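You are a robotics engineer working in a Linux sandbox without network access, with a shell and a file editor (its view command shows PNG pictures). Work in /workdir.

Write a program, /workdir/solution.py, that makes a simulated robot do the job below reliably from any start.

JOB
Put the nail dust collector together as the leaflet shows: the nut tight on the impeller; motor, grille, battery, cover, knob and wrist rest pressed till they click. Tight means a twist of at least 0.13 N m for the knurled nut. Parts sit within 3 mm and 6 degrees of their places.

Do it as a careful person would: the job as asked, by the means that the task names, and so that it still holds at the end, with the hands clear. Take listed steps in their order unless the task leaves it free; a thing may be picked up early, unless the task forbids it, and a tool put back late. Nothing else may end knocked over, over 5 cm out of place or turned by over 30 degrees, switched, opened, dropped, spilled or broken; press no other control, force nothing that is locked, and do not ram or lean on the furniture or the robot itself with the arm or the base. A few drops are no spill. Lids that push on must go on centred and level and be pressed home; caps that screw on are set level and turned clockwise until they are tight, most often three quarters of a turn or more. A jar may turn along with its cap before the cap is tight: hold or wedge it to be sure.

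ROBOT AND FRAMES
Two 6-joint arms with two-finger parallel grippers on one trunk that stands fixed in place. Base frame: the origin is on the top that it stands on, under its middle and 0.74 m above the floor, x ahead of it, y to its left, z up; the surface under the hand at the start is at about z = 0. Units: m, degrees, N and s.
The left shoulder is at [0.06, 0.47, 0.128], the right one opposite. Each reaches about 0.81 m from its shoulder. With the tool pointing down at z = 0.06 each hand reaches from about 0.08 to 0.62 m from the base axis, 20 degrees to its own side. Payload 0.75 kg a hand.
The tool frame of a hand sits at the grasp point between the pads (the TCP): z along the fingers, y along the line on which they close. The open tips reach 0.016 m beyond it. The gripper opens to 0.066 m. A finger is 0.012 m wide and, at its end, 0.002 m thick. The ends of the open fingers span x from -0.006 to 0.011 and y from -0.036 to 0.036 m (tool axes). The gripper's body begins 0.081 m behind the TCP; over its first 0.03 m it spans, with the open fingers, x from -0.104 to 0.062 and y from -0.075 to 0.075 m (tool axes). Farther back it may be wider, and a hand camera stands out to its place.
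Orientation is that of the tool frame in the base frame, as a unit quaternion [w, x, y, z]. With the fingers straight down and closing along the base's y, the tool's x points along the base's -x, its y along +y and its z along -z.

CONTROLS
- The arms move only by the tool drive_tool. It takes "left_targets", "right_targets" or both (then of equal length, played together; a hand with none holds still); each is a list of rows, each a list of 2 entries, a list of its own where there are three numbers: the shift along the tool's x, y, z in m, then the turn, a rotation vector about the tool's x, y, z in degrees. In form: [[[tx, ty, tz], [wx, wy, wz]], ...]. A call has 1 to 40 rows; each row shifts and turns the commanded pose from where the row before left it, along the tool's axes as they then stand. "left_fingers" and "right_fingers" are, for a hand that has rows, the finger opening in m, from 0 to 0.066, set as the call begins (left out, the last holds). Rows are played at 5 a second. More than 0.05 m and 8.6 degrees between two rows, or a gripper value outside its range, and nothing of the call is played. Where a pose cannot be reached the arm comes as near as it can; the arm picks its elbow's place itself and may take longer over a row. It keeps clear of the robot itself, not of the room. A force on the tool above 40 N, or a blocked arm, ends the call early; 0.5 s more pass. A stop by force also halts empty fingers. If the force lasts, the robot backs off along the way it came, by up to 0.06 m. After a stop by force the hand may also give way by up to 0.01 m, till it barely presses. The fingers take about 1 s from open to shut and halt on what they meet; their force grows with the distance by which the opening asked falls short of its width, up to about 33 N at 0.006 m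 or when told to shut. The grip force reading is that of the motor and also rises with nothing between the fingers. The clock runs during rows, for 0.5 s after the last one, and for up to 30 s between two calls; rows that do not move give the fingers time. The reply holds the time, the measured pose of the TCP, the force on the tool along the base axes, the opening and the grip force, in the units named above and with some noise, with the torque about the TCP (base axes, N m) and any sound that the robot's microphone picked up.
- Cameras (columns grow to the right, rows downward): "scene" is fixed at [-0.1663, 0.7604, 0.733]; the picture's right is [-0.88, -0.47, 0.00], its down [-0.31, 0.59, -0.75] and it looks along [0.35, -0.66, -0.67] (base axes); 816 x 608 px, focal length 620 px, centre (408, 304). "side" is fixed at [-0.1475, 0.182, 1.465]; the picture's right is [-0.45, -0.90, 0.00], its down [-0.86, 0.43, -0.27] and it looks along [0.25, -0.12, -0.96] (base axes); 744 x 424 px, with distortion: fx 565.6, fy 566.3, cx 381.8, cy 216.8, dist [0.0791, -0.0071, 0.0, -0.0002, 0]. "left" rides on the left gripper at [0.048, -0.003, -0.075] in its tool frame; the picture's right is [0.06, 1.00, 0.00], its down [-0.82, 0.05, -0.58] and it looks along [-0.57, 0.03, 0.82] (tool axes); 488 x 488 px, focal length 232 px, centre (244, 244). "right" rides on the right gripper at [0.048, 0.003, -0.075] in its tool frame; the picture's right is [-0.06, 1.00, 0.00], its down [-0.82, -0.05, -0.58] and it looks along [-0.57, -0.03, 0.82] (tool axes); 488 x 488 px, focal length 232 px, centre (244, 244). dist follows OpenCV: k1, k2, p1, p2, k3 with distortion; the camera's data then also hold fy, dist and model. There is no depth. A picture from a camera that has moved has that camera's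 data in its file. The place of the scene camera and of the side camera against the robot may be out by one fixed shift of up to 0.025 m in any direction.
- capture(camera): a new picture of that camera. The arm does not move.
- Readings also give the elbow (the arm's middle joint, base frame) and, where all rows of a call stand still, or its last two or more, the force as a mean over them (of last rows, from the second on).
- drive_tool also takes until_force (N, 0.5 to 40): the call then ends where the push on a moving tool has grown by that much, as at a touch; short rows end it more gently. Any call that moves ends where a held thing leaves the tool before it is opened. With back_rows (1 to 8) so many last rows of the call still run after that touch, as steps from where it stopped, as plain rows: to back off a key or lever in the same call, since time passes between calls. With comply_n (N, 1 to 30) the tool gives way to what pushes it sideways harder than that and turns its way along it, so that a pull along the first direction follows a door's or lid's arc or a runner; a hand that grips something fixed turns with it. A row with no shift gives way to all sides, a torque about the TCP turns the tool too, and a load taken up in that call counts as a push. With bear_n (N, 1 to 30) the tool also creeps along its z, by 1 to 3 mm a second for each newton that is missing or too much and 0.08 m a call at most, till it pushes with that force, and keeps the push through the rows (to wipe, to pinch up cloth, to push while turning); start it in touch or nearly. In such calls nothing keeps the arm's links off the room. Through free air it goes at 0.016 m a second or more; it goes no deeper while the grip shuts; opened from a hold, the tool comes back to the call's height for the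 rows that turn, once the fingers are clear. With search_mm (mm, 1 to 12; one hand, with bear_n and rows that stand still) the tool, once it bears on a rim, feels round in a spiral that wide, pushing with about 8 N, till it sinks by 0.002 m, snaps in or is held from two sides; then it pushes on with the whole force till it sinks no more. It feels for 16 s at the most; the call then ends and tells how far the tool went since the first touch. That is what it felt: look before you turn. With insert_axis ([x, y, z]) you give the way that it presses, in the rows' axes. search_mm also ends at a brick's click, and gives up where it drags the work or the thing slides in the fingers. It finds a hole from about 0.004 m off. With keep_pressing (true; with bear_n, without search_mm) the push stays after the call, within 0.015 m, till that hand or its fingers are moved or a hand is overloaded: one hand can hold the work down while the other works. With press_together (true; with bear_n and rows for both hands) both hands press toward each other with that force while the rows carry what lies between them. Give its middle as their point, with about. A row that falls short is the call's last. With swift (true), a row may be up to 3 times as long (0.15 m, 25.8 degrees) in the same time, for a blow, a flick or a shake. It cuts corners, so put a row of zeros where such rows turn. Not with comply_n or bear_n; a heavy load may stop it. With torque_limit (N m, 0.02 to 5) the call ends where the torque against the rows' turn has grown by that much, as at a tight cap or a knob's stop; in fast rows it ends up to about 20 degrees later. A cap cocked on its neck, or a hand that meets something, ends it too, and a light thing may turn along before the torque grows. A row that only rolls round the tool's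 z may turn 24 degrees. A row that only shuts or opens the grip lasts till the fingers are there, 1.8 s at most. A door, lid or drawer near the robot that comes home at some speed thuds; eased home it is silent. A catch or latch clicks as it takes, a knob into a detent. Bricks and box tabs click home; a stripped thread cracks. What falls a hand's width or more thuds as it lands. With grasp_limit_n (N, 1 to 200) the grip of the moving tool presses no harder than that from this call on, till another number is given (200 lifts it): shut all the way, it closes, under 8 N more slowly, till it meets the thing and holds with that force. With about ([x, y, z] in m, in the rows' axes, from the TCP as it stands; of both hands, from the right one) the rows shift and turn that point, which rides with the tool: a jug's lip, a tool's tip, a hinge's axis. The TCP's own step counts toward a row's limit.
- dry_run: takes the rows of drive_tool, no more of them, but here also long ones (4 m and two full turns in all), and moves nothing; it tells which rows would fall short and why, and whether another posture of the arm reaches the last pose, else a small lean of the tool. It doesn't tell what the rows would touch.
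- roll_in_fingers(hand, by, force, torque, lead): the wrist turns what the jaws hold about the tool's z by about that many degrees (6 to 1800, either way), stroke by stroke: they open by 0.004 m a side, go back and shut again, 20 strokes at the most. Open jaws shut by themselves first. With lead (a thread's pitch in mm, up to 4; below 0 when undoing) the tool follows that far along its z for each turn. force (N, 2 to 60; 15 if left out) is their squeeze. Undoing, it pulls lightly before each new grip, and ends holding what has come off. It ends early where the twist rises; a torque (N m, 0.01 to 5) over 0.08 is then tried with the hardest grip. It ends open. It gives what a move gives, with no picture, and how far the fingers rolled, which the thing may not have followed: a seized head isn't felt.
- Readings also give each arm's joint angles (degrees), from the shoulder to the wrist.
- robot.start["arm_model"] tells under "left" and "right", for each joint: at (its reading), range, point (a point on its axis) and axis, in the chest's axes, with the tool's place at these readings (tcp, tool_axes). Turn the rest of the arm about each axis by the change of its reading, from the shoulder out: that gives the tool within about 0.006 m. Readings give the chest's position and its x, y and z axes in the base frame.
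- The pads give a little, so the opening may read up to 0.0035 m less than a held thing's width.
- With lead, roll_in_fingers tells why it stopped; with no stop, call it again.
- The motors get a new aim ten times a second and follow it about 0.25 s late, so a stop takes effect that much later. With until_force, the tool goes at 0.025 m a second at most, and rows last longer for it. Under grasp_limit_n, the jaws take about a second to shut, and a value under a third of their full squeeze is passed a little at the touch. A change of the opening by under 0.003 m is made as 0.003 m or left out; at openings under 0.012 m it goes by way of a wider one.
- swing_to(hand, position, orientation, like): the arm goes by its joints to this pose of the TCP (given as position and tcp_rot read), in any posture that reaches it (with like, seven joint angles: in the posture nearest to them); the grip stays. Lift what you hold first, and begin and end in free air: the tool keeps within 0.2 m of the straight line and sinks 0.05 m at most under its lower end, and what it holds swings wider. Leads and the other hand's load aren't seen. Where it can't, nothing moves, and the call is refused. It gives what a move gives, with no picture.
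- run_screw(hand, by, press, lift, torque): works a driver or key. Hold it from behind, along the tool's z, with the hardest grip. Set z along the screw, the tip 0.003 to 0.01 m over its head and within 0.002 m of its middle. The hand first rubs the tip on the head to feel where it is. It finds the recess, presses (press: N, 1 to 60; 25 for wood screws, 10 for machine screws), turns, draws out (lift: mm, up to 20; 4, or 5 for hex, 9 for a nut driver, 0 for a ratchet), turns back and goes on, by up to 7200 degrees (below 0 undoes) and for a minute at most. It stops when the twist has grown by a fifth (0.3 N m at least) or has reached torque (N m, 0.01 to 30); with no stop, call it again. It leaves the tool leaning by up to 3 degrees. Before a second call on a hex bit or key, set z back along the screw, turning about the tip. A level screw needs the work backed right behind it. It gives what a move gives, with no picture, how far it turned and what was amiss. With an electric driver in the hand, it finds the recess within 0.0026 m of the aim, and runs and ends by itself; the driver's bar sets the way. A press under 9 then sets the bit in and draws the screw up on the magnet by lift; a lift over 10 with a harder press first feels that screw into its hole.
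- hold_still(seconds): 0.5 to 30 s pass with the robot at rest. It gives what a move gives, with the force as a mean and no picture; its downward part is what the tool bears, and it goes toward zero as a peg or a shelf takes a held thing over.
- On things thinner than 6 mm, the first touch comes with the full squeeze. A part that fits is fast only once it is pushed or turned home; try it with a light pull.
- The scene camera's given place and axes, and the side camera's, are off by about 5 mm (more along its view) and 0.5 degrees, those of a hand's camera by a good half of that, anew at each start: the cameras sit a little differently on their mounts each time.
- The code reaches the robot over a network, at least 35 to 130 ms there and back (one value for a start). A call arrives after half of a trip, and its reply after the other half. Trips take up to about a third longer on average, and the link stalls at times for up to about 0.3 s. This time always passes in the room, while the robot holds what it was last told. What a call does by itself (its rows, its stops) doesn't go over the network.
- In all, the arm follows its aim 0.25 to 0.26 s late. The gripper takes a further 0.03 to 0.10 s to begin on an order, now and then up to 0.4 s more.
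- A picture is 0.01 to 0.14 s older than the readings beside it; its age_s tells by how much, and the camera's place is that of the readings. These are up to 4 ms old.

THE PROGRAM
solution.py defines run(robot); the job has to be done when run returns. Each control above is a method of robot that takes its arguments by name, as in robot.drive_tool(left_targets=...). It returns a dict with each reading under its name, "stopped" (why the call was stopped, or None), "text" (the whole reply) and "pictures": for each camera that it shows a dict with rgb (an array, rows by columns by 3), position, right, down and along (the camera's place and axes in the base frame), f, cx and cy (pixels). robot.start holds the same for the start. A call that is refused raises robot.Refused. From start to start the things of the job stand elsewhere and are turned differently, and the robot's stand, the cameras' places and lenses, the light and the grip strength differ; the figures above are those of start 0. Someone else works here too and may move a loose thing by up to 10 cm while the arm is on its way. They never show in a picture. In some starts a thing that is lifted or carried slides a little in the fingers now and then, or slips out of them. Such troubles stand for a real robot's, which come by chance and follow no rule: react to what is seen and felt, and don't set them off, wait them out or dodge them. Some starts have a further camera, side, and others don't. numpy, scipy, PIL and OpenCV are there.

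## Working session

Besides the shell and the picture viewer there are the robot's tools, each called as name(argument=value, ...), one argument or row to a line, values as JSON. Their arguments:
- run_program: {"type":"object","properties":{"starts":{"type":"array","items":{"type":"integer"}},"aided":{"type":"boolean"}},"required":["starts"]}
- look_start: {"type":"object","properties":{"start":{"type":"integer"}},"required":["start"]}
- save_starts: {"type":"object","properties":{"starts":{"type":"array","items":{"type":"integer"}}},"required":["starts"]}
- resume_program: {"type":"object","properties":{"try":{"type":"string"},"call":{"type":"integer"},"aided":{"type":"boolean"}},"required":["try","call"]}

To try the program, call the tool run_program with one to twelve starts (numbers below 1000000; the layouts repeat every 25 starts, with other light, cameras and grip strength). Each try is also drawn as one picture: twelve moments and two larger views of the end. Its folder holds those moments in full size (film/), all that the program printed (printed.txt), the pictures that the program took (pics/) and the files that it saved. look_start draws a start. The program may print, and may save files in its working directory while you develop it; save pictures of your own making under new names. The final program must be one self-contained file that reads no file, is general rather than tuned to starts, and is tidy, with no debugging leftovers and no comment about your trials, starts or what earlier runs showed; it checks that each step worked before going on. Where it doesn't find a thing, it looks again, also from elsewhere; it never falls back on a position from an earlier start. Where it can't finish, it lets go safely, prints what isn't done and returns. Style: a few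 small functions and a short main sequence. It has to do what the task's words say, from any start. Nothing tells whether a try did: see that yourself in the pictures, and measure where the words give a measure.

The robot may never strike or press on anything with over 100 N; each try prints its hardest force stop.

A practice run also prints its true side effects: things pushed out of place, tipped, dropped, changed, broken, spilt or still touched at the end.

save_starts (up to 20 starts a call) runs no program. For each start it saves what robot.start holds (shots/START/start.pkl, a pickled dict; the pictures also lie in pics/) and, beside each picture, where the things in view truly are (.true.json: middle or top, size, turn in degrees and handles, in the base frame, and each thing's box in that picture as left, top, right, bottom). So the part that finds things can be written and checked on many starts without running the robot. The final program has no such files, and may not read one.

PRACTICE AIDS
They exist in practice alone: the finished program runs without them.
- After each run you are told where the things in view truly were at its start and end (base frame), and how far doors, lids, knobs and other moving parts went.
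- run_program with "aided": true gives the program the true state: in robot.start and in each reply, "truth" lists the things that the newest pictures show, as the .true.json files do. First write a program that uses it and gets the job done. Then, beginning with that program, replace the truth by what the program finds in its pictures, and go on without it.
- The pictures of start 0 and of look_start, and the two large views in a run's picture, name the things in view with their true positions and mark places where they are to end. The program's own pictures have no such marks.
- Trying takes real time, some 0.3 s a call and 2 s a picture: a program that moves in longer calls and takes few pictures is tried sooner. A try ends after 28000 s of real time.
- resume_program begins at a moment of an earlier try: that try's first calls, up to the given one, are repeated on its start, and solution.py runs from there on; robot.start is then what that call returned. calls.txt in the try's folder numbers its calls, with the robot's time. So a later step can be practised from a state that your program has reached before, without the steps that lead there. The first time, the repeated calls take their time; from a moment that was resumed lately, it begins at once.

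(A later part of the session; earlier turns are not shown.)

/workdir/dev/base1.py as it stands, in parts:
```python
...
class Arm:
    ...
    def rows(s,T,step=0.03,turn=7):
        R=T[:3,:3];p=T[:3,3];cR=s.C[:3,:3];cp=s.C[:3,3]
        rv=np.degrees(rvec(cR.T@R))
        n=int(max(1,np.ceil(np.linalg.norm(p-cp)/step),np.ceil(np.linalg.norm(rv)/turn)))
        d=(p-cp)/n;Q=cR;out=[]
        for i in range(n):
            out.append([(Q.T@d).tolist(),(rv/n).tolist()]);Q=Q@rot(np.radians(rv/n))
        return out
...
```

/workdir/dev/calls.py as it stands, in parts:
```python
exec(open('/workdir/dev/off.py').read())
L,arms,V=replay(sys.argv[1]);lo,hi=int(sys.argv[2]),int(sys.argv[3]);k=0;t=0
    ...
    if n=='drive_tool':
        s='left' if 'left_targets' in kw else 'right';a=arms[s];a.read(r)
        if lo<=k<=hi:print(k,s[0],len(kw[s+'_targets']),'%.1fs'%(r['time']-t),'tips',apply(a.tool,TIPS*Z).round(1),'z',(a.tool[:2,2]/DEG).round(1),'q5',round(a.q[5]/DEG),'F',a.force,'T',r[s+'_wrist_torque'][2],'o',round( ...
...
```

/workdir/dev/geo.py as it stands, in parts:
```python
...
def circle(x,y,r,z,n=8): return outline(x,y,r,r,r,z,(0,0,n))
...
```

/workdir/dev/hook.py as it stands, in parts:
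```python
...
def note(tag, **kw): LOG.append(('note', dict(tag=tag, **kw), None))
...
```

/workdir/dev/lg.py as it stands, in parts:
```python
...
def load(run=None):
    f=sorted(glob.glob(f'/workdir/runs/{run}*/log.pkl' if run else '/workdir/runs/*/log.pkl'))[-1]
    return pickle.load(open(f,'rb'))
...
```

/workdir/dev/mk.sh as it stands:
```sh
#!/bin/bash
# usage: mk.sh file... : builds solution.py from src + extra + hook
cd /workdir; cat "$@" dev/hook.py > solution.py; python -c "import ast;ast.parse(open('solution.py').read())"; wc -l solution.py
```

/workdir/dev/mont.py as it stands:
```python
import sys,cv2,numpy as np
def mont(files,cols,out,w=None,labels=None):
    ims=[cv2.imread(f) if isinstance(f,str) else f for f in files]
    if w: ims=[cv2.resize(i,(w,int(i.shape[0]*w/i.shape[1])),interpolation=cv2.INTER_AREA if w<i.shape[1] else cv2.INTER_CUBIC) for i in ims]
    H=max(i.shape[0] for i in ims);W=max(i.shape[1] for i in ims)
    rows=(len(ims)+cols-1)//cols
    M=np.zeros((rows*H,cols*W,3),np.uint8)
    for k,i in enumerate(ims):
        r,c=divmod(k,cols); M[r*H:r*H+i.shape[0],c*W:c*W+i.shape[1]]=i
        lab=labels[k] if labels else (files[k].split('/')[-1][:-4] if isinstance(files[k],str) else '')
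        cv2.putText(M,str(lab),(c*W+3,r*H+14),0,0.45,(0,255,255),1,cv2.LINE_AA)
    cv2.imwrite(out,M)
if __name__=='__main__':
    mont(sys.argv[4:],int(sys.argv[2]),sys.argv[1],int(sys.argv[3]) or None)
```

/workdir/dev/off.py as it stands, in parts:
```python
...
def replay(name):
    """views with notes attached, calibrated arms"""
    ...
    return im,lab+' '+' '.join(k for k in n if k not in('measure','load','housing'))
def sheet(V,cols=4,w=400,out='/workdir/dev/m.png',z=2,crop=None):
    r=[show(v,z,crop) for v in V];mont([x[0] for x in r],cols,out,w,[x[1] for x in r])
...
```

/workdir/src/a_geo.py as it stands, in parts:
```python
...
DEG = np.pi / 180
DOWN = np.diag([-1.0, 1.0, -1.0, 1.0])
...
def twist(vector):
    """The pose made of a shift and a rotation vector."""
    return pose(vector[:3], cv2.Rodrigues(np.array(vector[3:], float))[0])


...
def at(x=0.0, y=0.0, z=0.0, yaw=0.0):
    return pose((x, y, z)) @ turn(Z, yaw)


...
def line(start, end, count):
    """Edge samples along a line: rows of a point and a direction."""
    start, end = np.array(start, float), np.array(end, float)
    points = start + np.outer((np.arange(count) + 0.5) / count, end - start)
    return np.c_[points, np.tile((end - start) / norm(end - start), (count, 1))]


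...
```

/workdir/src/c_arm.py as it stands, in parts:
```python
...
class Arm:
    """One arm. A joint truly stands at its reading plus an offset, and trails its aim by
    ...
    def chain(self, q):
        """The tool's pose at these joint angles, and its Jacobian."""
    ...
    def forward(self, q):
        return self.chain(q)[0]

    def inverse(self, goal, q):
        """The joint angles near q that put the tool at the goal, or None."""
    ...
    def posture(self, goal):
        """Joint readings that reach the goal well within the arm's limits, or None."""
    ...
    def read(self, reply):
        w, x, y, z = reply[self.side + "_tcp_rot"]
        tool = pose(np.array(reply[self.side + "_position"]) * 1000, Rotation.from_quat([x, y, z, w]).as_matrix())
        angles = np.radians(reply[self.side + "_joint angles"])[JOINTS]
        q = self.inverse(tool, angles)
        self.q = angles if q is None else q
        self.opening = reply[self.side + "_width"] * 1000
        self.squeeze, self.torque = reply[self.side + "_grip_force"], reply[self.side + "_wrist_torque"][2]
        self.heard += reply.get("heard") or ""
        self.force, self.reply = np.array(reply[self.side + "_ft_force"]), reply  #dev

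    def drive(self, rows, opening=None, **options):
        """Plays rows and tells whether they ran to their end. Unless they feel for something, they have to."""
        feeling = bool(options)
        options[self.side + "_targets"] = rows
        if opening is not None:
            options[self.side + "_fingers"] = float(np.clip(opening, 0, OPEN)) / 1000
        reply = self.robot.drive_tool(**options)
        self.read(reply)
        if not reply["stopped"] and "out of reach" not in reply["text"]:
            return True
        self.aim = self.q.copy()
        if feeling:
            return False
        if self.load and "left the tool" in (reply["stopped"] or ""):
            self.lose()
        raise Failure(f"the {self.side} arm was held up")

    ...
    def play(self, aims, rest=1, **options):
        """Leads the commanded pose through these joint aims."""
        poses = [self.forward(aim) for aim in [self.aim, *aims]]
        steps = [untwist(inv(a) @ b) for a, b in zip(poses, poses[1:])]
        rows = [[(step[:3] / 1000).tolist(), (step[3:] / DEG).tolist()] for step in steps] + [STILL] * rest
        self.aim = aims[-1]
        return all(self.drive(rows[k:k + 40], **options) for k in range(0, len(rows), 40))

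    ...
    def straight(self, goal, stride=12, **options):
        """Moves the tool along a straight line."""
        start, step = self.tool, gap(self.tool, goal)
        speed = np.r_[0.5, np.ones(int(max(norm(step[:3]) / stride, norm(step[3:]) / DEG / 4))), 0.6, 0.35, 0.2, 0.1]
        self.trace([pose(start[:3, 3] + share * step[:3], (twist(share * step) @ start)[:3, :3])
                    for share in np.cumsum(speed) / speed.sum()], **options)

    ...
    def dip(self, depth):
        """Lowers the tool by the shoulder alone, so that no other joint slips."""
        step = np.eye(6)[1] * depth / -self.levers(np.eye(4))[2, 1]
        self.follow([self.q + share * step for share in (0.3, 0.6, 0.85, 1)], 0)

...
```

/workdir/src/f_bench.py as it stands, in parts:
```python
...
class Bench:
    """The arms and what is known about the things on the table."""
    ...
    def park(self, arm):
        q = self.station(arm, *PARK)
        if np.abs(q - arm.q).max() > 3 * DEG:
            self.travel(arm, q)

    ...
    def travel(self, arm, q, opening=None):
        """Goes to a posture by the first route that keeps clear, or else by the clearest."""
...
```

```bash
cd /workdir; df -h . | tail -1; du -sh runs; cat > dev/t34.py <<'E'
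exec(open('/workdir/dev/off.py').read())
L,arms,V=replay(sys.argv[1]);lo,hi=int(sys.argv[2]),int(sys.argv[3]);k=0;last=None
for n,kw,r in L[1:]:
    if n=='note':continue
    k+=1
    if lo<=k<=hi:
        T=r.get('truth');T=T['things'] if isinstance(T,dict) else T
        if T:
            s=' | '.join(f"{t['name'].split()[-1]} {np.round(np.array(t['centre'])*1e3,1).tolist()} {t['yaw']}" for t in T if t['name'].split()[-1] in sys.argv[4:])
            if s!=last or r.get('heard'):print(k,n[:4],s,r.get('heard') or '')
            last=s
E
python dev/t34.py 019_start0 95 306 motor nut impeller housing; python - <<'E'
import pickle
L=pickle.load(open('/workdir/runs/019_start0/log.pkl','rb'))
r=[l for l in L if l[0]=='capture'][60][2];print(r.keys());print(r['truth'])
E
```

```text
/dev/vda        252G  3.6G   78G   5% /
2.1G	runs
95 driv impeller [333.0, 190.0, 6.0] -176.0 | motor [239.0, -22.0, 32.0] 91.0 | nut [128.0, -285.0, 5.0] -142.0 | housing [260.0, -50.0, 41.0] -90.0 
96 driv impeller [333.0, 190.0, 6.0] -176.0 | motor [242.0, -20.0, 30.0] 93.0 | nut [128.0, -285.0, 5.0] -142.0 | housing [260.0, -50.0, 41.0] -90.0 
98 driv impeller [333.0, 190.0, 6.0] -176.0 | motor [241.0, -20.0, 26.0] 91.0 | nut [128.0, -285.0, 5.0] -142.0 | housing [260.0, -50.0, 41.0] -90.0 snap
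99 driv impeller [333.0, 190.0, 6.0] -176.0 | motor [239.0, -21.0, 26.0] 91.0 | nut [128.0, -285.0, 5.0] -142.0 | housing [259.0, -51.0, 41.0] -89.0 
100 driv impeller [333.0, 190.0, 6.0] -176.0 | motor [239.0, -22.0, 26.0] 91.0 | nut [128.0, -285.0, 5.0] -142.0 | housing [259.0, -52.0, 41.0] -89.0 
104 driv impeller [333.0, 190.0, 6.0] -176.0 | motor [239.0, -22.0, 26.0] 91.0 | nut [128.0, -285.0, 5.0] -142.0 
105 driv impeller [333.0, 190.0, 6.0] -176.0 | motor [239.0, -22.0, 26.0] 91.0 | nut [128.0, -285.0, 5.0] -142.0 | housing [259.0, -52.0, 41.0] -89.0 
111 driv impeller [333.0, 189.0, 6.0] -176.0 | motor [239.0, -22.0, 26.0] 91.0 | nut [128.0, -285.0, 5.0] -142.0 | housing [259.0, -52.0, 41.0] -89.0 
113 driv impeller [330.0, 191.0, 108.0] -176.0 | motor [239.0, -22.0, 26.0] 91.0 | nut [128.0, -285.0, 5.0] -142.0 | housing [259.0, -52.0, 41.0] -89.0 
115 driv impeller [242.0, -21.0, 113.0] 155.0 | motor [239.0, -22.0, 26.0] 91.0 | nut [128.0, -285.0, 5.0] -142.0 | housing [259.0, -52.0, 41.0] -89.0 
117 driv impeller [239.0, -25.0, 65.0] 155.0 | motor [239.0, -22.0, 26.0] 91.0 | nut [128.0, -285.0, 5.0] -142.0 | housing [259.0, -52.0, 41.0] -89.0 
119 driv impeller [241.0, -21.0, 56.0] 155.0 | motor [239.0, -22.0, 26.0] 91.0 | nut [128.0, -285.0, 5.0] -142.0 | housing [259.0, -52.0, 41.0] -89.0 
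120 driv impeller [239.0, -22.0, 56.0] 155.0 | motor [239.0, -22.0, 26.0] 91.0 | nut [128.0, -285.0, 5.0] -142.0 | housing [259.0, -52.0, 41.0] -89.0 
121 driv impeller [239.0, -21.0, 57.0] 155.0 | motor [239.0, -22.0, 26.0] 91.0 | nut [128.0, -285.0, 5.0] -142.0 | housing [259.0, -52.0, 41.0] -89.0 
122 driv impeller [239.0, -22.0, 57.0] 155.0 | motor [239.0, -22.0, 26.0] 91.0 | nut [128.0, -285.0, 5.0] -142.0 | housing [259.0, -52.0, 41.0] -89.0 
123 driv impeller [237.0, -22.0, 57.0] 155.0 | motor [239.0, -22.0, 26.0] 91.0 | nut [128.0, -285.0, 5.0] -142.0 | housing [259.0, -52.0, 41.0] -89.0 
124 driv impeller [239.0, -23.0, 57.0] 155.0 | motor [239.0, -22.0, 26.0] 91.0 | nut [128.0, -285.0, 5.0] -142.0 | housing [259.0, -52.0, 41.0] -89.0 
126 driv impeller [239.0, -22.0, 46.0] 155.0 | motor [239.0, -22.0, 26.0] 91.0 | nut [128.0, -285.0, 5.0] -142.0 | housing [259.0, -52.0, 41.0] -89.0 
128 driv impeller [239.0, -22.0, 30.0] 155.0 | motor [239.0, -22.0, 26.0] 91.0 | nut [128.0, -285.0, 5.0] -142.0 | housing [259.0, -52.0, 41.0] -89.0 
133 driv impeller [239.0, -22.0, 30.0] 155.0 | motor [239.0, -22.0, 26.0] 91.0 | nut [128.0, -285.0, 5.0] -142.0 
134 driv impeller [239.0, -22.0, 30.0] 155.0 | motor [239.0, -22.0, 26.0] 91.0 | nut [128.0, -285.0, 5.0] -142.0 | housing [259.0, -52.0, 41.0] -89.0 
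142 driv impeller [239.0, -22.0, 30.0] 155.0 | motor [239.0, -22.0, 26.0] 91.0 | nut [129.0, -285.0, 5.0] -141.0 | housing [259.0, -52.0, 41.0] -89.0 
144 driv impeller [239.0, -22.0, 30.0] 155.0 | motor [239.0, -22.0, 26.0] 91.0 | nut [127.0, -286.0, 107.0] -141.0 | housing [259.0, -52.0, 41.0] -89.0 
146 driv impeller [239.0, -22.0, 30.0] 155.0 | motor [239.0, -22.0, 26.0] 91.0 | nut [239.0, -23.0, 105.0] -140.0 | housing [259.0, -52.0, 41.0] -89.0 
148 driv impeller [239.0, -22.0, 30.0] 155.0 | motor [239.0, -22.0, 26.0] 91.0 | nut [240.0, -19.0, 62.0] -140.0 | housing [259.0, -52.0, 41.0] -89.0 
149 driv impeller [239.0, -22.0, 30.0] 155.0 | motor [239.0, -22.0, 26.0] 91.0 | nut [238.0, -21.0, 61.0] -140.0 | housing [259.0, -52.0, 41.0] -89.0 
150 driv impeller [239.0, -22.0, 30.0] 155.0 | motor [239.0, -22.0, 26.0] 91.0 | nut [237.0, -21.0, 66.0] -140.0 | housing [259.0, -52.0, 41.0] -89.0 
151 driv impeller [239.0, -22.0, 30.0] 155.0 | motor [239.0, -22.0, 26.0] 91.0 | nut [238.0, -23.0, 66.0] -140.0 | housing [259.0, -52.0, 41.0] -89.0 
152 driv impeller [239.0, -22.0, 30.0] 155.0 | motor [239.0, -22.0, 26.0] 91.0 | nut [239.0, -21.0, 66.0] -140.0 | housing [259.0, -52.0, 41.0] -89.0 
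154 driv impeller [239.0, -22.0, 30.0] 155.0 | motor [239.0, -22.0, 26.0] 91.0 | nut [238.0, -23.0, 59.0] -140.0 | housing [259.0, -52.0, 41.0] -89.0 
155 driv impeller [239.0, -22.0, 30.0] 155.0 | motor [239.0, -22.0, 26.0] 91.0 | nut [238.0, -22.0, 59.0] -140.0 | housing [259.0, -52.0, 41.0] -89.0 
156 driv impeller [239.0, -22.0, 30.0] 155.0 | motor [239.0, -22.0, 26.0] 91.0 | nut [238.0, -24.0, 59.0] -140.0 | housing [259.0, -52.0, 41.0] -89.0 
157 driv impeller [239.0, -22.0, 30.0] 155.0 | motor [239.0, -22.0, 26.0] 91.0 | nut [238.0, -22.0, 59.0] -140.0 | housing [259.0, -52.0, 41.0] -89.0 
159 driv impeller [239.0, -22.0, 30.0] 155.0 | motor [239.0, -22.0, 26.0] 91.0 | nut [238.0, -22.0, 50.0] -140.0 | housing [259.0, -52.0, 41.0] -89.0 
161 driv impeller [239.0, -21.0, 30.0] 155.0 | motor [239.0, -21.0, 26.0] 91.0 | nut [239.0, -21.0, 46.0] 67.0 | housing [259.0, -52.0, 41.0] -89.0 pop
164 driv impeller [239.0, -19.0, 31.0] 155.0 | motor [239.0, -20.0, 27.0] 91.0 | nut [239.0, -18.0, 47.0] 68.0 | housing [259.0, -52.0, 41.0] -89.0 
165 driv impeller [239.0, -20.0, 31.0] 155.0 | motor [239.0, -20.0, 27.0] 91.0 | nut [239.0, -19.0, 47.0] 68.0 | housing [259.0, -52.0, 41.0] -89.0 
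166 driv impeller [239.0, -22.0, 31.0] 153.0 | motor [239.0, -22.0, 27.0] 90.0 | nut [239.0, -22.0, 47.0] 67.0 | housing [259.0, -52.0, 41.0] -89.0 
176 driv impeller [239.0, -22.0, 32.0] 152.0 | motor [239.0, -22.0, 28.0] 89.0 | nut [239.0, -22.0, 48.0] 66.0 | housing [259.0, -52.0, 41.0] -89.0 
177 driv impeller [239.0, -21.0, 31.0] 152.0 | motor [239.0, -22.0, 27.0] 89.0 | nut [239.0, -22.0, 46.0] 130.0 | housing [259.0, -52.0, 41.0] -89.0 
178 driv impeller [239.0, -22.0, 31.0] 152.0 | motor [239.0, -22.0, 27.0] 89.0 | nut [239.0, -22.0, 46.0] 100.0 | housing [259.0, -52.0, 41.0] -89.0 
181 driv impeller [239.0, -20.0, 31.0] 154.0 | motor [239.0, -20.0, 27.0] 91.0 | nut [239.0, -19.0, 46.0] 99.0 | housing [259.0, -52.0, 41.0] -89.0 
183 driv impeller [239.0, -21.0, 31.0] 152.0 | motor [239.0, -22.0, 27.0] 90.0 | nut [239.0, -22.0, 46.0] 98.0 | housing [259.0, -52.0, 41.0] -89.0 
190 driv impeller [238.0, -21.0, 31.0] 152.0 | motor [239.0, -22.0, 27.0] 90.0 | nut [239.0, -22.0, 46.0] 98.0 | housing [259.0, -52.0, 41.0] -89.0 
191 driv impeller [239.0, -21.0, 30.0] -50.0 | motor [239.0, -21.0, 26.0] 90.0 | nut [239.0, -21.0, 44.0] 165.0 | housing [259.0, -51.0, 41.0] -89.0 snap
192 driv impeller [239.0, -21.0, 30.0] -79.0 | motor [239.0, -21.0, 26.0] 90.0 | nut [239.0, -21.0, 44.0] 135.0 | housing [259.0, -51.0, 41.0] -89.0 
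193 driv impeller [239.0, -21.0, 30.0] -79.0 | motor [239.0, -21.0, 26.0] 90.0 | nut [239.0, -21.0, 44.0] 134.0 | housing [259.0, -51.0, 41.0] -89.0 
194 driv impeller [239.0, -21.0, 30.0] -79.0 | motor [239.0, -21.0, 26.0] 90.0 | nut [239.0, -21.0, 44.0] 135.0 | housing [259.0, -51.0, 41.0] -89.0 
205 driv impeller [239.0, -21.0, 30.0] -79.0 | motor [239.0, -21.0, 26.0] 90.0 | nut [239.0, -21.0, 44.0] -74.0 | housing [259.0, -51.0, 41.0] -89.0 
206 driv impeller [239.0, -21.0, 30.0] -79.0 | motor [239.0, -21.0, 26.0] 90.0 | nut [239.0, -21.0, 44.0] -84.0 | housing [259.0, -51.0, 41.0] -89.0 
219 driv impeller [239.0, -20.0, 30.0] -79.0 | motor [239.0, -21.0, 26.0] 90.0 | nut [239.0, -21.0, 43.0] -4.0 | housing [259.0, -51.0, 41.0] -89.0 pop
220 driv impeller [239.0, -20.0, 30.0] -79.0 | motor [239.0, -21.0, 26.0] 90.0 | nut [239.0, -21.0, 43.0] -34.0 | housing [259.0, -51.0, 41.0] -89.0 
222 driv impeller [239.0, -20.0, 30.0] -79.0 | motor [239.0, -21.0, 26.0] 90.0 | nut [239.0, -21.0, 43.0] -35.0 | housing [259.0, -51.0, 41.0] -89.0 snap
223 driv impeller [239.0, -20.0, 30.0] -79.0 | motor [239.0, -21.0, 26.0] 90.0 | nut [239.0, -21.0, 43.0] -35.0 | housing [259.0, -51.0, 41.0] -89.0 pop
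225 driv impeller [239.0, -20.0, 30.0] -79.0 | motor [239.0, -21.0, 26.0] 90.0 | nut [239.0, -21.0, 43.0] -38.0 | housing [259.0, -51.0, 41.0] -89.0 snap
236 driv impeller [239.0, -20.0, 30.0] -79.0 | motor [239.0, -21.0, 26.0] 90.0 | nut [239.0, -21.0, 42.0] 155.0 | housing [259.0, -51.0, 41.0] -89.0 
237 driv impeller [239.0, -20.0, 30.0] -79.0 | motor [239.0, -21.0, 26.0] 90.0 | nut [239.0, -21.0, 42.0] 154.0 | housing [259.0, -51.0, 41.0] -89.0 
250 driv impeller [239.0, -20.0, 30.0] -79.0 | motor [239.0, -21.0, 26.0] 90.0 | nut [239.0, -21.0, 42.0] -124.0 | housing [259.0, -51.0, 41.0] -89.0 
251 driv impeller [239.0, -20.0, 30.0] -79.0 | motor [239.0, -21.0, 26.0] 90.0 | nut [239.0, -21.0, 41.0] -154.0 | housing [259.0, -51.0, 41.0] -89.0 
263 driv impeller [239.0, -20.0, 30.0] -79.0 | motor [239.0, -21.0, 26.0] 90.0 | nut [239.0, -21.0, 41.0] -81.0 | housing [259.0, -51.0, 41.0] -89.0 
264 driv impeller [239.0, -20.0, 30.0] -79.0 | motor [239.0, -21.0, 26.0] 90.0 | nut [239.0, -21.0, 41.0] -111.0 | housing [259.0, -51.0, 41.0] -89.0 
288 driv impeller [239.0, -20.0, 30.0] -79.0 | motor [239.0, -21.0, 26.0] 90.0 | nut [239.0, -21.0, 40.0] -154.0 | housing [259.0, -51.0, 41.0] -89.0 
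301 driv impeller [239.0, -20.0, 30.0] -79.0 | motor [239.0, -21.0, 26.0] 90.0 | nut [239.0, -21.0, 40.0] -155.0 | housing [259.0, -51.0, 41.0] -89.0 
dict_keys(['stopped', 'text', 'taken', 'truth', 'pictures'])
[{'name': 'fan impeller', 'centre': [0.239, -0.021, 0.03], 'size': [0.104, 0.104, 0.012], 'yaw': -79.0, 'tilt': 0, 'foot_top_z': [0.024, 0.036]}, {'name': 'pleated filter', 'centre': [0.137, 0.173, 0.013], 'size': [0.125, 0.125, 0.026], 'yaw': -84.0, 'tilt': 0, 'foot_top_z': [0.0, 0.026]}, {'name': 'fan motor', 'centre': [0.239, -0.021, 0.026], 'size': [0.032, 0.032, 0.04], 'yaw': 90.0, 'tilt': 0, 'foot_top_z': [0.006, 0.046]}, {'name': 'knurled nut', 'centre': [0.239, -0.021, 0.044], 'size': [0.024, 0.024, 0.009], 'yaw': -84.0, 'tilt': 0, 'foot_top_z': [0.039, 0.048]}, {'name': 'intake grille', 'centre': [0.265, 0.444, 0.009], 'size': [0.133, 0.133, 0.017], 'yaw': 43.0, 'tilt': 0, 'foot_top_z': [0.0, 0.017]}, {'name': 'battery pack', 'centre': [0.273, -0.235, 0.021], 'size': [0.038, 0.07, 0.042], 'yaw': 82.0, 'tilt': 0, 'foot_top_z': [0.0, 0.042]}, {'name': 'battery cover', 'centre': [0.222, -0.394, 0.008], 'size': [0.045, 0.077, 0.016], 'yaw': -48.0, 'tilt': 0, 'foot_top_z': [0.0, 0.016]}, {'name': 'fan knob', 'centre': [0.059, -0.129, 0.008], 'size': [0.024, 0.024, 0.016], 'yaw': 172.0, 'tilt': 0, 'foot_top_z': [0.0, 0.016]}, {'name': 'wrist rest', 'centre': [0.368, -0.378, 0.013], 'size': [0.18, 0.038, 0.026], 'yaw': -95.0, 'tilt': 0, 'foot_top_z': [0.0, 0.026]}, {'name': 'dust collector housing', 'centre': [0.259, -0.051, 0.041], 'size': [0.21, 0.19, 0.081], 'yaw': -89.0, 'tilt': 0, 'foot_top_z': [0.0, 0.081]}, {'name': 'dust collector leaflet', 'centre': [0.591, -0.064, 0.133], 'size': [0.42, 0.193, 0.265], 'yaw': -93.0, 'tilt': 0, 'foot_top_z': [0.0, 0.265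]}]
```

```bash
cd /workdir; cat > dev/t35.py <<'E'
exec(open('/workdir/dev/off.py').read())
shown=0
for run in sys.argv[1:]:
  L,arms,V=replay(run);r0=L[0][2]
  cmd={s:Arm(type('R',(),dict(start=r0)),s).q for s in arms};rows={s:[] for s in arms};k=0;seg={s:0 for s in arms}
  for n,kw,r in L[1:]:
    if n=='note':continue
    k+=1
    if n!='drive_tool':continue
    s='left' if 'left_targets' in kw else 'right';a=arms[s];a.read(r)
    if 'bear_n' in kw and not shown:print(r['text']);shown=1
    if r['stopped'] or 'bear_n' in kw:cmd[s]=a.q.copy();seg[s]+=1;continue
    q=cmd[s];T=a.forward(q)
    for t,w in kw[s+'_targets']:
        T=T@twist(np.r_[np.array(t)*1000,np.array(w)*DEG]);q2=a.inverse(T,q);q=q if q2 is None else q2
    cmd[s]=q
    J=a.chain(a.q)[1].copy();J[:3]/=1000
    tau=J.T@np.r_[r[s+'_ft_force'],r[s+'_wrist_torque']]
    rows[s].append(np.r_[seg[s],(a.q-q)/DEG,tau])
  for s,R in rows.items():
    R=np.array(R);out=[]
    for g in np.unique(R[:,0]):R[R[:,0]==g,1:]-=np.median(R[R[:,0]==g,1:],0)
    for j in range(6):
        x,y=R[:,1+j],R[:,7+j];ok=np.abs(x)<3;kk=(x[ok]@y[ok])/(x[ok]@x[ok]);out.append('%.2f(r%.2f sd%.2f)'%(kk,np.corrcoef(x[ok],y[ok])[0,1],x[ok].std()))
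    print(run,s[0],len(R),*out)
E
python dev/t35.py 019_start0 016_start7 016_start2 016_start11
```

```text
time: 223.8
left_position: [0.3172, 0.4664, 0.294]
left_tcp_rot: [-0.078, -0.01, 0.997, -0.025]
left_ft_force: [-0.2, 0.2, 0.3]
left_mean force: [0.1, 0.19, -0.01]
left_wrist_torque: [-0.01, 0.01, 0.03]
left_width: 0.066
left_grip_force: 0.1
left_joint angles: [-1.3, -12.3, 0.0, 91.3, 2.9, 110.1, 0.6]
left_elbow: [0.054, 0.4701, 0.434]
right_position: [0.2408, -0.0192, 0.0388]
right_tcp_rot: [0.009, -0.364, 0.931, 0.032]
right_ft_force: [-0.4, -2.5, 19.4]
right_mean force: [0.36, -1.67, 17.29]
right_wrist_torque: [-0.14, 0.18, -0.07]
right_width: 0.0286
right_grip_force: 32.8
right_joint angles: [67.4, 29.6, 0.0, 84.3, 2.0, 62.8, 23.8]
right_elbow: [0.137, -0.285, 0.3599]
right joints allow a turn about the tool's z of: [150.0, -200.0]
chest position: [0.0001, 0.0001, 0.1282]
chest axes: [[1.0, 0.0, 0.0001], [0.0, 1.0, 0.0], [-0.0001, 0.0, 1.0]]
019_start0 l 85 0.20(r0.24 sd0.35) 0.90(r0.36 sd0.38) 0.60(r0.20 sd0.58) 0.01(r0.05 sd0.76) 0.93(r0.38 sd0.39) 0.01(r0.12 sd0.51)
019_start0 r 283 0.46(r0.49 sd0.29) 1.38(r0.60 sd0.63) 1.98(r0.65 sd0.45) 0.13(r0.18 sd0.23) 0.31(r0.16 sd0.31) 0.11(r0.56 sd0.36)
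016_start7 l 95 -0.01(r-0.01 sd0.64) -0.03(r-0.03 sd0.49) 0.68(r0.21 sd0.58) 0.05(r0.32 sd0.91) 0.74(r0.39 sd0.58) 0.03(r0.39 sd0.69)
016_start7 r 316 0.21(r0.28 sd0.41) 0.69(r0.40 sd0.56) 0.52(r0.27 sd0.65) 0.03(r0.13 sd0.65) 0.35(r0.19 sd0.43) 0.03(r0.30 sd0.46)
016_start2 l 168 0.01(r0.02 sd0.61) 0.49(r0.26 sd0.50) 1.81(r0.69 sd0.56) 0.01(r0.09 sd0.72) 0.03(r0.01 sd0.29) 0.03(r0.38 sd0.70)
016_start2 r 412 0.15(r0.22 sd0.39) 1.17(r0.52 sd0.65) 1.65(r0.58 sd0.55) 0.03(r0.12 sd0.49) 0.42(r0.16 sd0.35) 0.06(r0.44 sd0.43)
016_start11 l 102 0.11(r0.14 sd0.42) 0.74(r0.46 sd0.50) 1.06(r0.43 sd0.43) 0.01(r0.07 sd0.62) 0.68(r0.29 sd0.26) 0.03(r0.26 sd0.52)
016_start11 r 282 0.08(r0.15 sd0.55) 0.51(r0.30 sd0.59) 1.53(r0.50 sd0.42) 0.03(r0.11 sd0.50) 0.29(r0.20 sd0.50) 0.02(r0.25 sd0.55)
```

```bash
cd /workdir; cat > dev/t35.py <<'E'
exec(open('/workdir/dev/off.py').read())
ALL=[]
for run in sys.argv[1:]:
  L,arms,V=replay(run);r0=L[0][2]
  prev={s:None for s in arms};rows={s:[] for s in arms};k=0
  for n,kw,r in L[1:]:
    if n=='note':continue
    k+=1
    if n!='drive_tool':continue
    s='left' if 'left_targets' in kw else 'right';a=arms[s];q0=a.q.copy();a.read(r)
    J=a.chain(a.q)[1].copy();J[:3]/=1000
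    tau=J.T@np.r_[r[s+'_ft_force'],r[s+'_wrist_torque']];t0=prev[s];prev[s]=tau
    if r['stopped'] or 'bear_n' in kw or t0 is None:continue
    q=q0;T=a.forward(q);big=0
    for t,w in kw[s+'_targets']:
        T=T@twist(np.r_[np.array(t)*1000,np.array(w)*DEG])
    q=a.inverse(T,q)
    if q is None or np.abs(q-q0).max()>5*DEG:continue
    rows[s].append(np.r_[(a.q-q)/DEG,tau-t0])
  for s,R in rows.items():
    R=np.array(R);out=[];ALL.append(R)
    for j in range(6):
        x,y=R[:,j],R[:,6+j];kk=(x@y)/(x@x);out.append('%.2f(r%.2f sd%.2f)'%(kk,np.corrcoef(x,y)[0,1],x.std()))
    print(run,s[0],len(R),*out)
R=np.vstack(ALL);np.save('/tmp/R.npy',R)
im=np.full((300,1800,3),255,np.uint8)
for j in range(6):
    sx,sy=2,np.percentile(np.abs(R[:,6+j]),99.5)*1.2
    cv2.line(im,(j*300,150),(j*300+300,150),(200,200,200));cv2.line(im,(j*300+150,0),(j*300+150,300),(200,200,200));cv2.putText(im,'x2 y%.2f'%sy,(j*300+5,15),0,.5,(0,0,255))
    for x,y in R[:,[j,6+j]]:cv2.circle(im,(int(j*300+150+np.clip(x/sx,-1,1)*148),int(150-y/sy*148)),1,(0,0,0),-1)
cv2.imwrite('/workdir/dev/m.png',im)
E
python dev/t35.py 019_start0 016_start7 016_start2 016_start11
```

```text
019_start0 l 51 0.23(r0.11 sd0.19) 1.29(r0.38 sd0.34) 1.68(r0.28 sd0.31) -0.08(r-0.08 sd0.20) 1.44(r0.40 sd0.31) 0.11(r0.42 sd0.27)
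019_start0 r 197 0.63(r0.43 sd0.25) 1.72(r0.78 sd0.72) 1.36(r0.56 sd0.56) 0.40(r0.41 sd0.20) 0.57(r0.36 sd0.43) 0.13(r0.55 sd0.34)
016_start7 l 21 0.63(r0.37 sd0.17) 0.31(r0.29 sd0.43) 2.61(r0.69 sd0.56) -0.22(r-0.12 sd0.16) 0.70(r0.09 sd0.41) 0.19(r0.53 sd0.23)
016_start7 r 143 0.50(r0.36 sd0.29) 1.29(r0.46 sd0.33) 2.40(r0.51 sd0.30) 0.08(r0.10 sd0.22) 0.94(r0.43 sd0.31) 0.07(r0.26 sd0.27)
016_start2 l 68 0.30(r0.26 sd0.25) 1.79(r0.55 sd0.39) 2.62(r0.64 sd0.38) -0.06(r-0.06 sd0.17) 1.07(r0.43 sd0.29) 0.15(r0.59 sd0.29)
016_start2 r 200 0.74(r0.46 sd0.25) 2.57(r0.61 sd0.49) 2.83(r0.58 sd0.37) 0.23(r0.24 sd0.19) 1.00(r0.43 sd0.39) 0.13(r0.50 sd0.28)
016_start11 l 62 0.32(r0.23 sd0.28) 1.62(r0.64 sd0.43) 2.05(r0.55 sd0.30) 0.02(r0.04 sd0.19) 0.35(r0.17 sd0.29) 0.08(r0.34 sd0.27)
016_start11 r 175 0.60(r0.37 sd0.24) 1.26(r0.56 sd0.43) 1.34(r0.38 sd0.35) 0.09(r0.23 sd0.47) 0.44(r0.25 sd0.39) 0.05(r0.27 sd0.36)
```

View /workdir/dev/m.png

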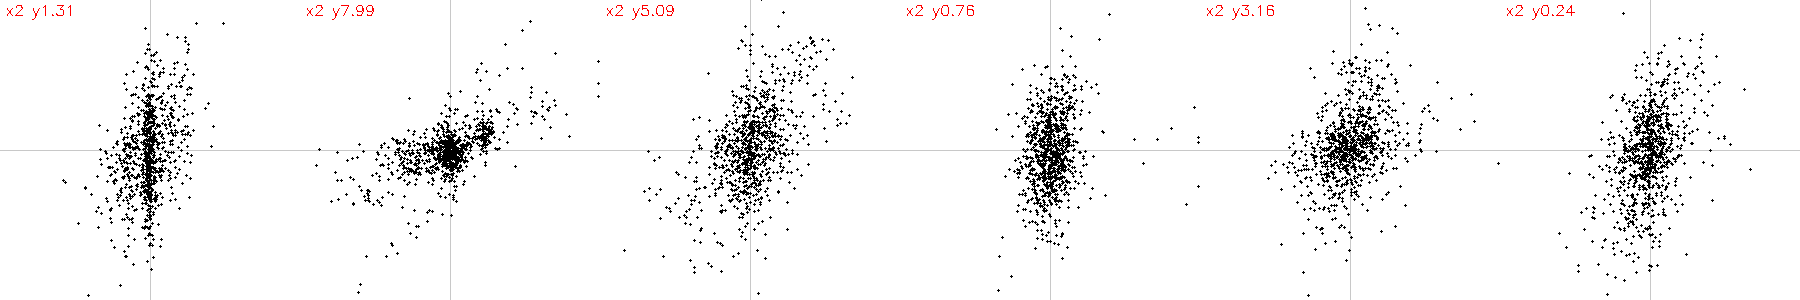

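```bash
cd /workdir; cat > dev/x8.py <<'E'


def run(robot):
    bench = Bench(robot)
    for arm in bench.arms:
        bench.park(arm)
    for arm, spot in zip(bench.arms, ((480, 420), (480, -540))):
        tool = at(*spot, 70) @ DOWN
        bench.travel(arm, arm.posture(tool), 8)
        arm.drive([[[0, 0, 0.004], [0, 0, 0]]] * 25, until_force=6)
        arm.dip(3)
        q0 = arm.q.copy()
        J = arm.chain(q0)[1].copy(); J[:3] /= 1000
        unit = J.T @ np.array([0, 0, -1.0, 0, 0, 0]) / 4.7
        E = np.eye(6)
        pats = [unit * f for f in (5, 10, 15, 20, 25, 20, 15, 10, 5, 0, 10, 20)]
        for j, d in ((2, .7), (4, 1.0), (0, .7), (3, 1.0), (5, 1.0)):
            pats += [unit * 20 + E[j] * d * k for k in (.5, 1, 0, -.5, -1, 0)]
        pats += [unit * 0]
        for p in pats:
            aim = q0 + arm.bias + p * DEG
            arm.play([(arm.aim + aim) / 2, aim], rest=5)
            note("k", side=arm.side, q=arm.q.copy(), aim=aim, q0=q0, F=np.array(arm.reply[arm.side + "_mean force"]), T=np.array(arm.reply[arm.side + "_wrist_torque"]))
        arm.straight(at(z=60) @ arm.tool)
E
dev/mk.sh src/[a-i]*.py dev/x8.py
```

```text
1472 solution.py
```

run_program(
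  starts=[0,25,50],
  aided=true,
)

```text
start 0: the program ran to its end; ended at 201 s after 96 calls; force stops 0; side effects: none; picture: runs/020_start0/film.png
truly, at the start (base frame, m): fan impeller middle [0.333, 0.19, 0.006], turned -176.0 degrees; pleated filter middle [0.137, 0.173, 0.013], turned -84.0 degrees; fan motor middle [0.18, -0.3, 0.015], turned -82.0 degrees; knurled nut middle [0.128, -0.285, 0.005], turned -142.0 degrees; intake grille middle [0.265, 0.444, 0.009], turned 43.0 degrees; battery pack middle [0.273, -0.235, 0.021], turned 82.0 degrees; battery cover middle [0.222, -0.394, 0.008], turned -48.0 degrees; fan knob middle [0.059, -0.129, 0.008], turned 172.0 degrees; wrist rest middle [0.368, -0.378, 0.013], turned -95.0 degrees; dust collector housing middle [0.26, -0.05, 0.041], turned -90.0 degrees; dust collector leaflet middle [0.591, -0.064, 0.133], turned -93.0 degrees
truly, at the end (base frame, m): fan impeller middle [0.333, 0.19, 0.006], turned -176.0 degrees; pleated filter middle [0.137, 0.173, 0.013], turned -84.0 degrees; fan motor middle [0.18, -0.3, 0.015], turned -82.0 degrees; knurled nut middle [0.128, -0.285, 0.005], turned -142.0 degrees; intake grille middle [0.265, 0.444, 0.009], turned 43.0 degrees; battery pack middle [0.273, -0.235, 0.021], turned 82.0 degrees; battery cover middle [0.222, -0.394, 0.008], turned -48.0 degrees; fan knob middle [0.059, -0.129, 0.008], turned 172.0 degrees; wrist rest middle [0.368, -0.378, 0.013], turned -95.0 degrees

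calls 96 cpu 1

start 25: the program ran to its end; ended at 204 s after 96 calls; force stops 0; side effects: none; picture: runs/020_start25/film.png
truly, at the start (base frame, m): fan impeller middle [0.333, 0.19, 0.006], turned -176.0 degrees; pleated filter middle [0.137, 0.173, 0.013], turned -84.0 degrees; fan motor middle [0.18, -0.3, 0.015], turned -82.0 degrees; knurled nut middle [0.128, -0.285, 0.005], turned -142.0 degrees; intake grille middle [0.265, 0.444, 0.009], turned 43.0 degrees; battery pack middle [0.273, -0.235, 0.021], turned 82.0 degrees; battery cover middle [0.222, -0.394, 0.008], turned -48.0 degrees; fan knob middle [0.059, -0.129, 0.008], turned 172.0 degrees; wrist rest middle [0.368, -0.378, 0.013], turned -95.0 degrees; dust collector housing middle [0.26, -0.05, 0.041], turned -90.0 degrees; dust collector leaflet middle [0.591, -0.064, 0.133], turned -93.0 degrees
truly, at the end (base frame, m): fan impeller middle [0.333, 0.19, 0.006], turned -176.0 degrees; pleated filter middle [0.137, 0.173, 0.013], turned -84.0 degrees; fan motor middle [0.18, -0.3, 0.015], turned -82.0 degrees; knurled nut middle [0.128, -0.285, 0.005], turned -142.0 degrees; intake grille middle [0.265, 0.444, 0.009], turned 43.0 degrees; battery pack middle [0.273, -0.235, 0.021], turned 82.0 degrees; battery cover middle [0.222, -0.394, 0.008], turned -48.0 degrees; fan knob middle [0.059, -0.129, 0.008], turned 172.0 degrees; wrist rest middle [0.368, -0.378, 0.013], turned -95.0 degrees

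calls 96 cpu 1

start 50: the program ran to its end; ended at 204 s after 96 calls; force stops 0; side effects: none; picture: runs/020_start50/film.png
truly, at the start (base frame, m): fan impeller middle [0.333, 0.19, 0.006], turned -176.0 degrees; pleated filter middle [0.137, 0.173, 0.013], turned -84.0 degrees; fan motor middle [0.18, -0.3, 0.015], turned -82.0 degrees; knurled nut middle [0.128, -0.285, 0.005], turned -142.0 degrees; intake grille middle [0.265, 0.444, 0.009], turned 43.0 degrees; battery pack middle [0.273, -0.235, 0.021], turned 82.0 degrees; battery cover middle [0.222, -0.394, 0.008], turned -48.0 degrees; fan knob middle [0.059, -0.129, 0.008], turned 172.0 degrees; wrist rest middle [0.368, -0.378, 0.013], turned -95.0 degrees; dust collector housing middle [0.26, -0.05, 0.041], turned -90.0 degrees; dust collector leaflet middle [0.591, -0.064, 0.133], turned -93.0 degrees
truly, at the end (base frame, m): fan impeller middle [0.333, 0.19, 0.006], turned -176.0 degrees; pleated filter middle [0.137, 0.173, 0.013], turned -84.0 degrees; fan motor middle [0.18, -0.3, 0.015], turned -82.0 degrees; knurled nut middle [0.128, -0.285, 0.005], turned -142.0 degrees; intake grille middle [0.265, 0.444, 0.009], turned 43.0 degrees; battery pack middle [0.273, -0.235, 0.021], turned 82.0 degrees; battery cover middle [0.222, -0.394, 0.008], turned -48.0 degrees; fan knob middle [0.059, -0.129, 0.008], turned 172.0 degrees; wrist rest middle [0.368, -0.378, 0.013], turned -95.0 degrees

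calls 96 cpu 1
```

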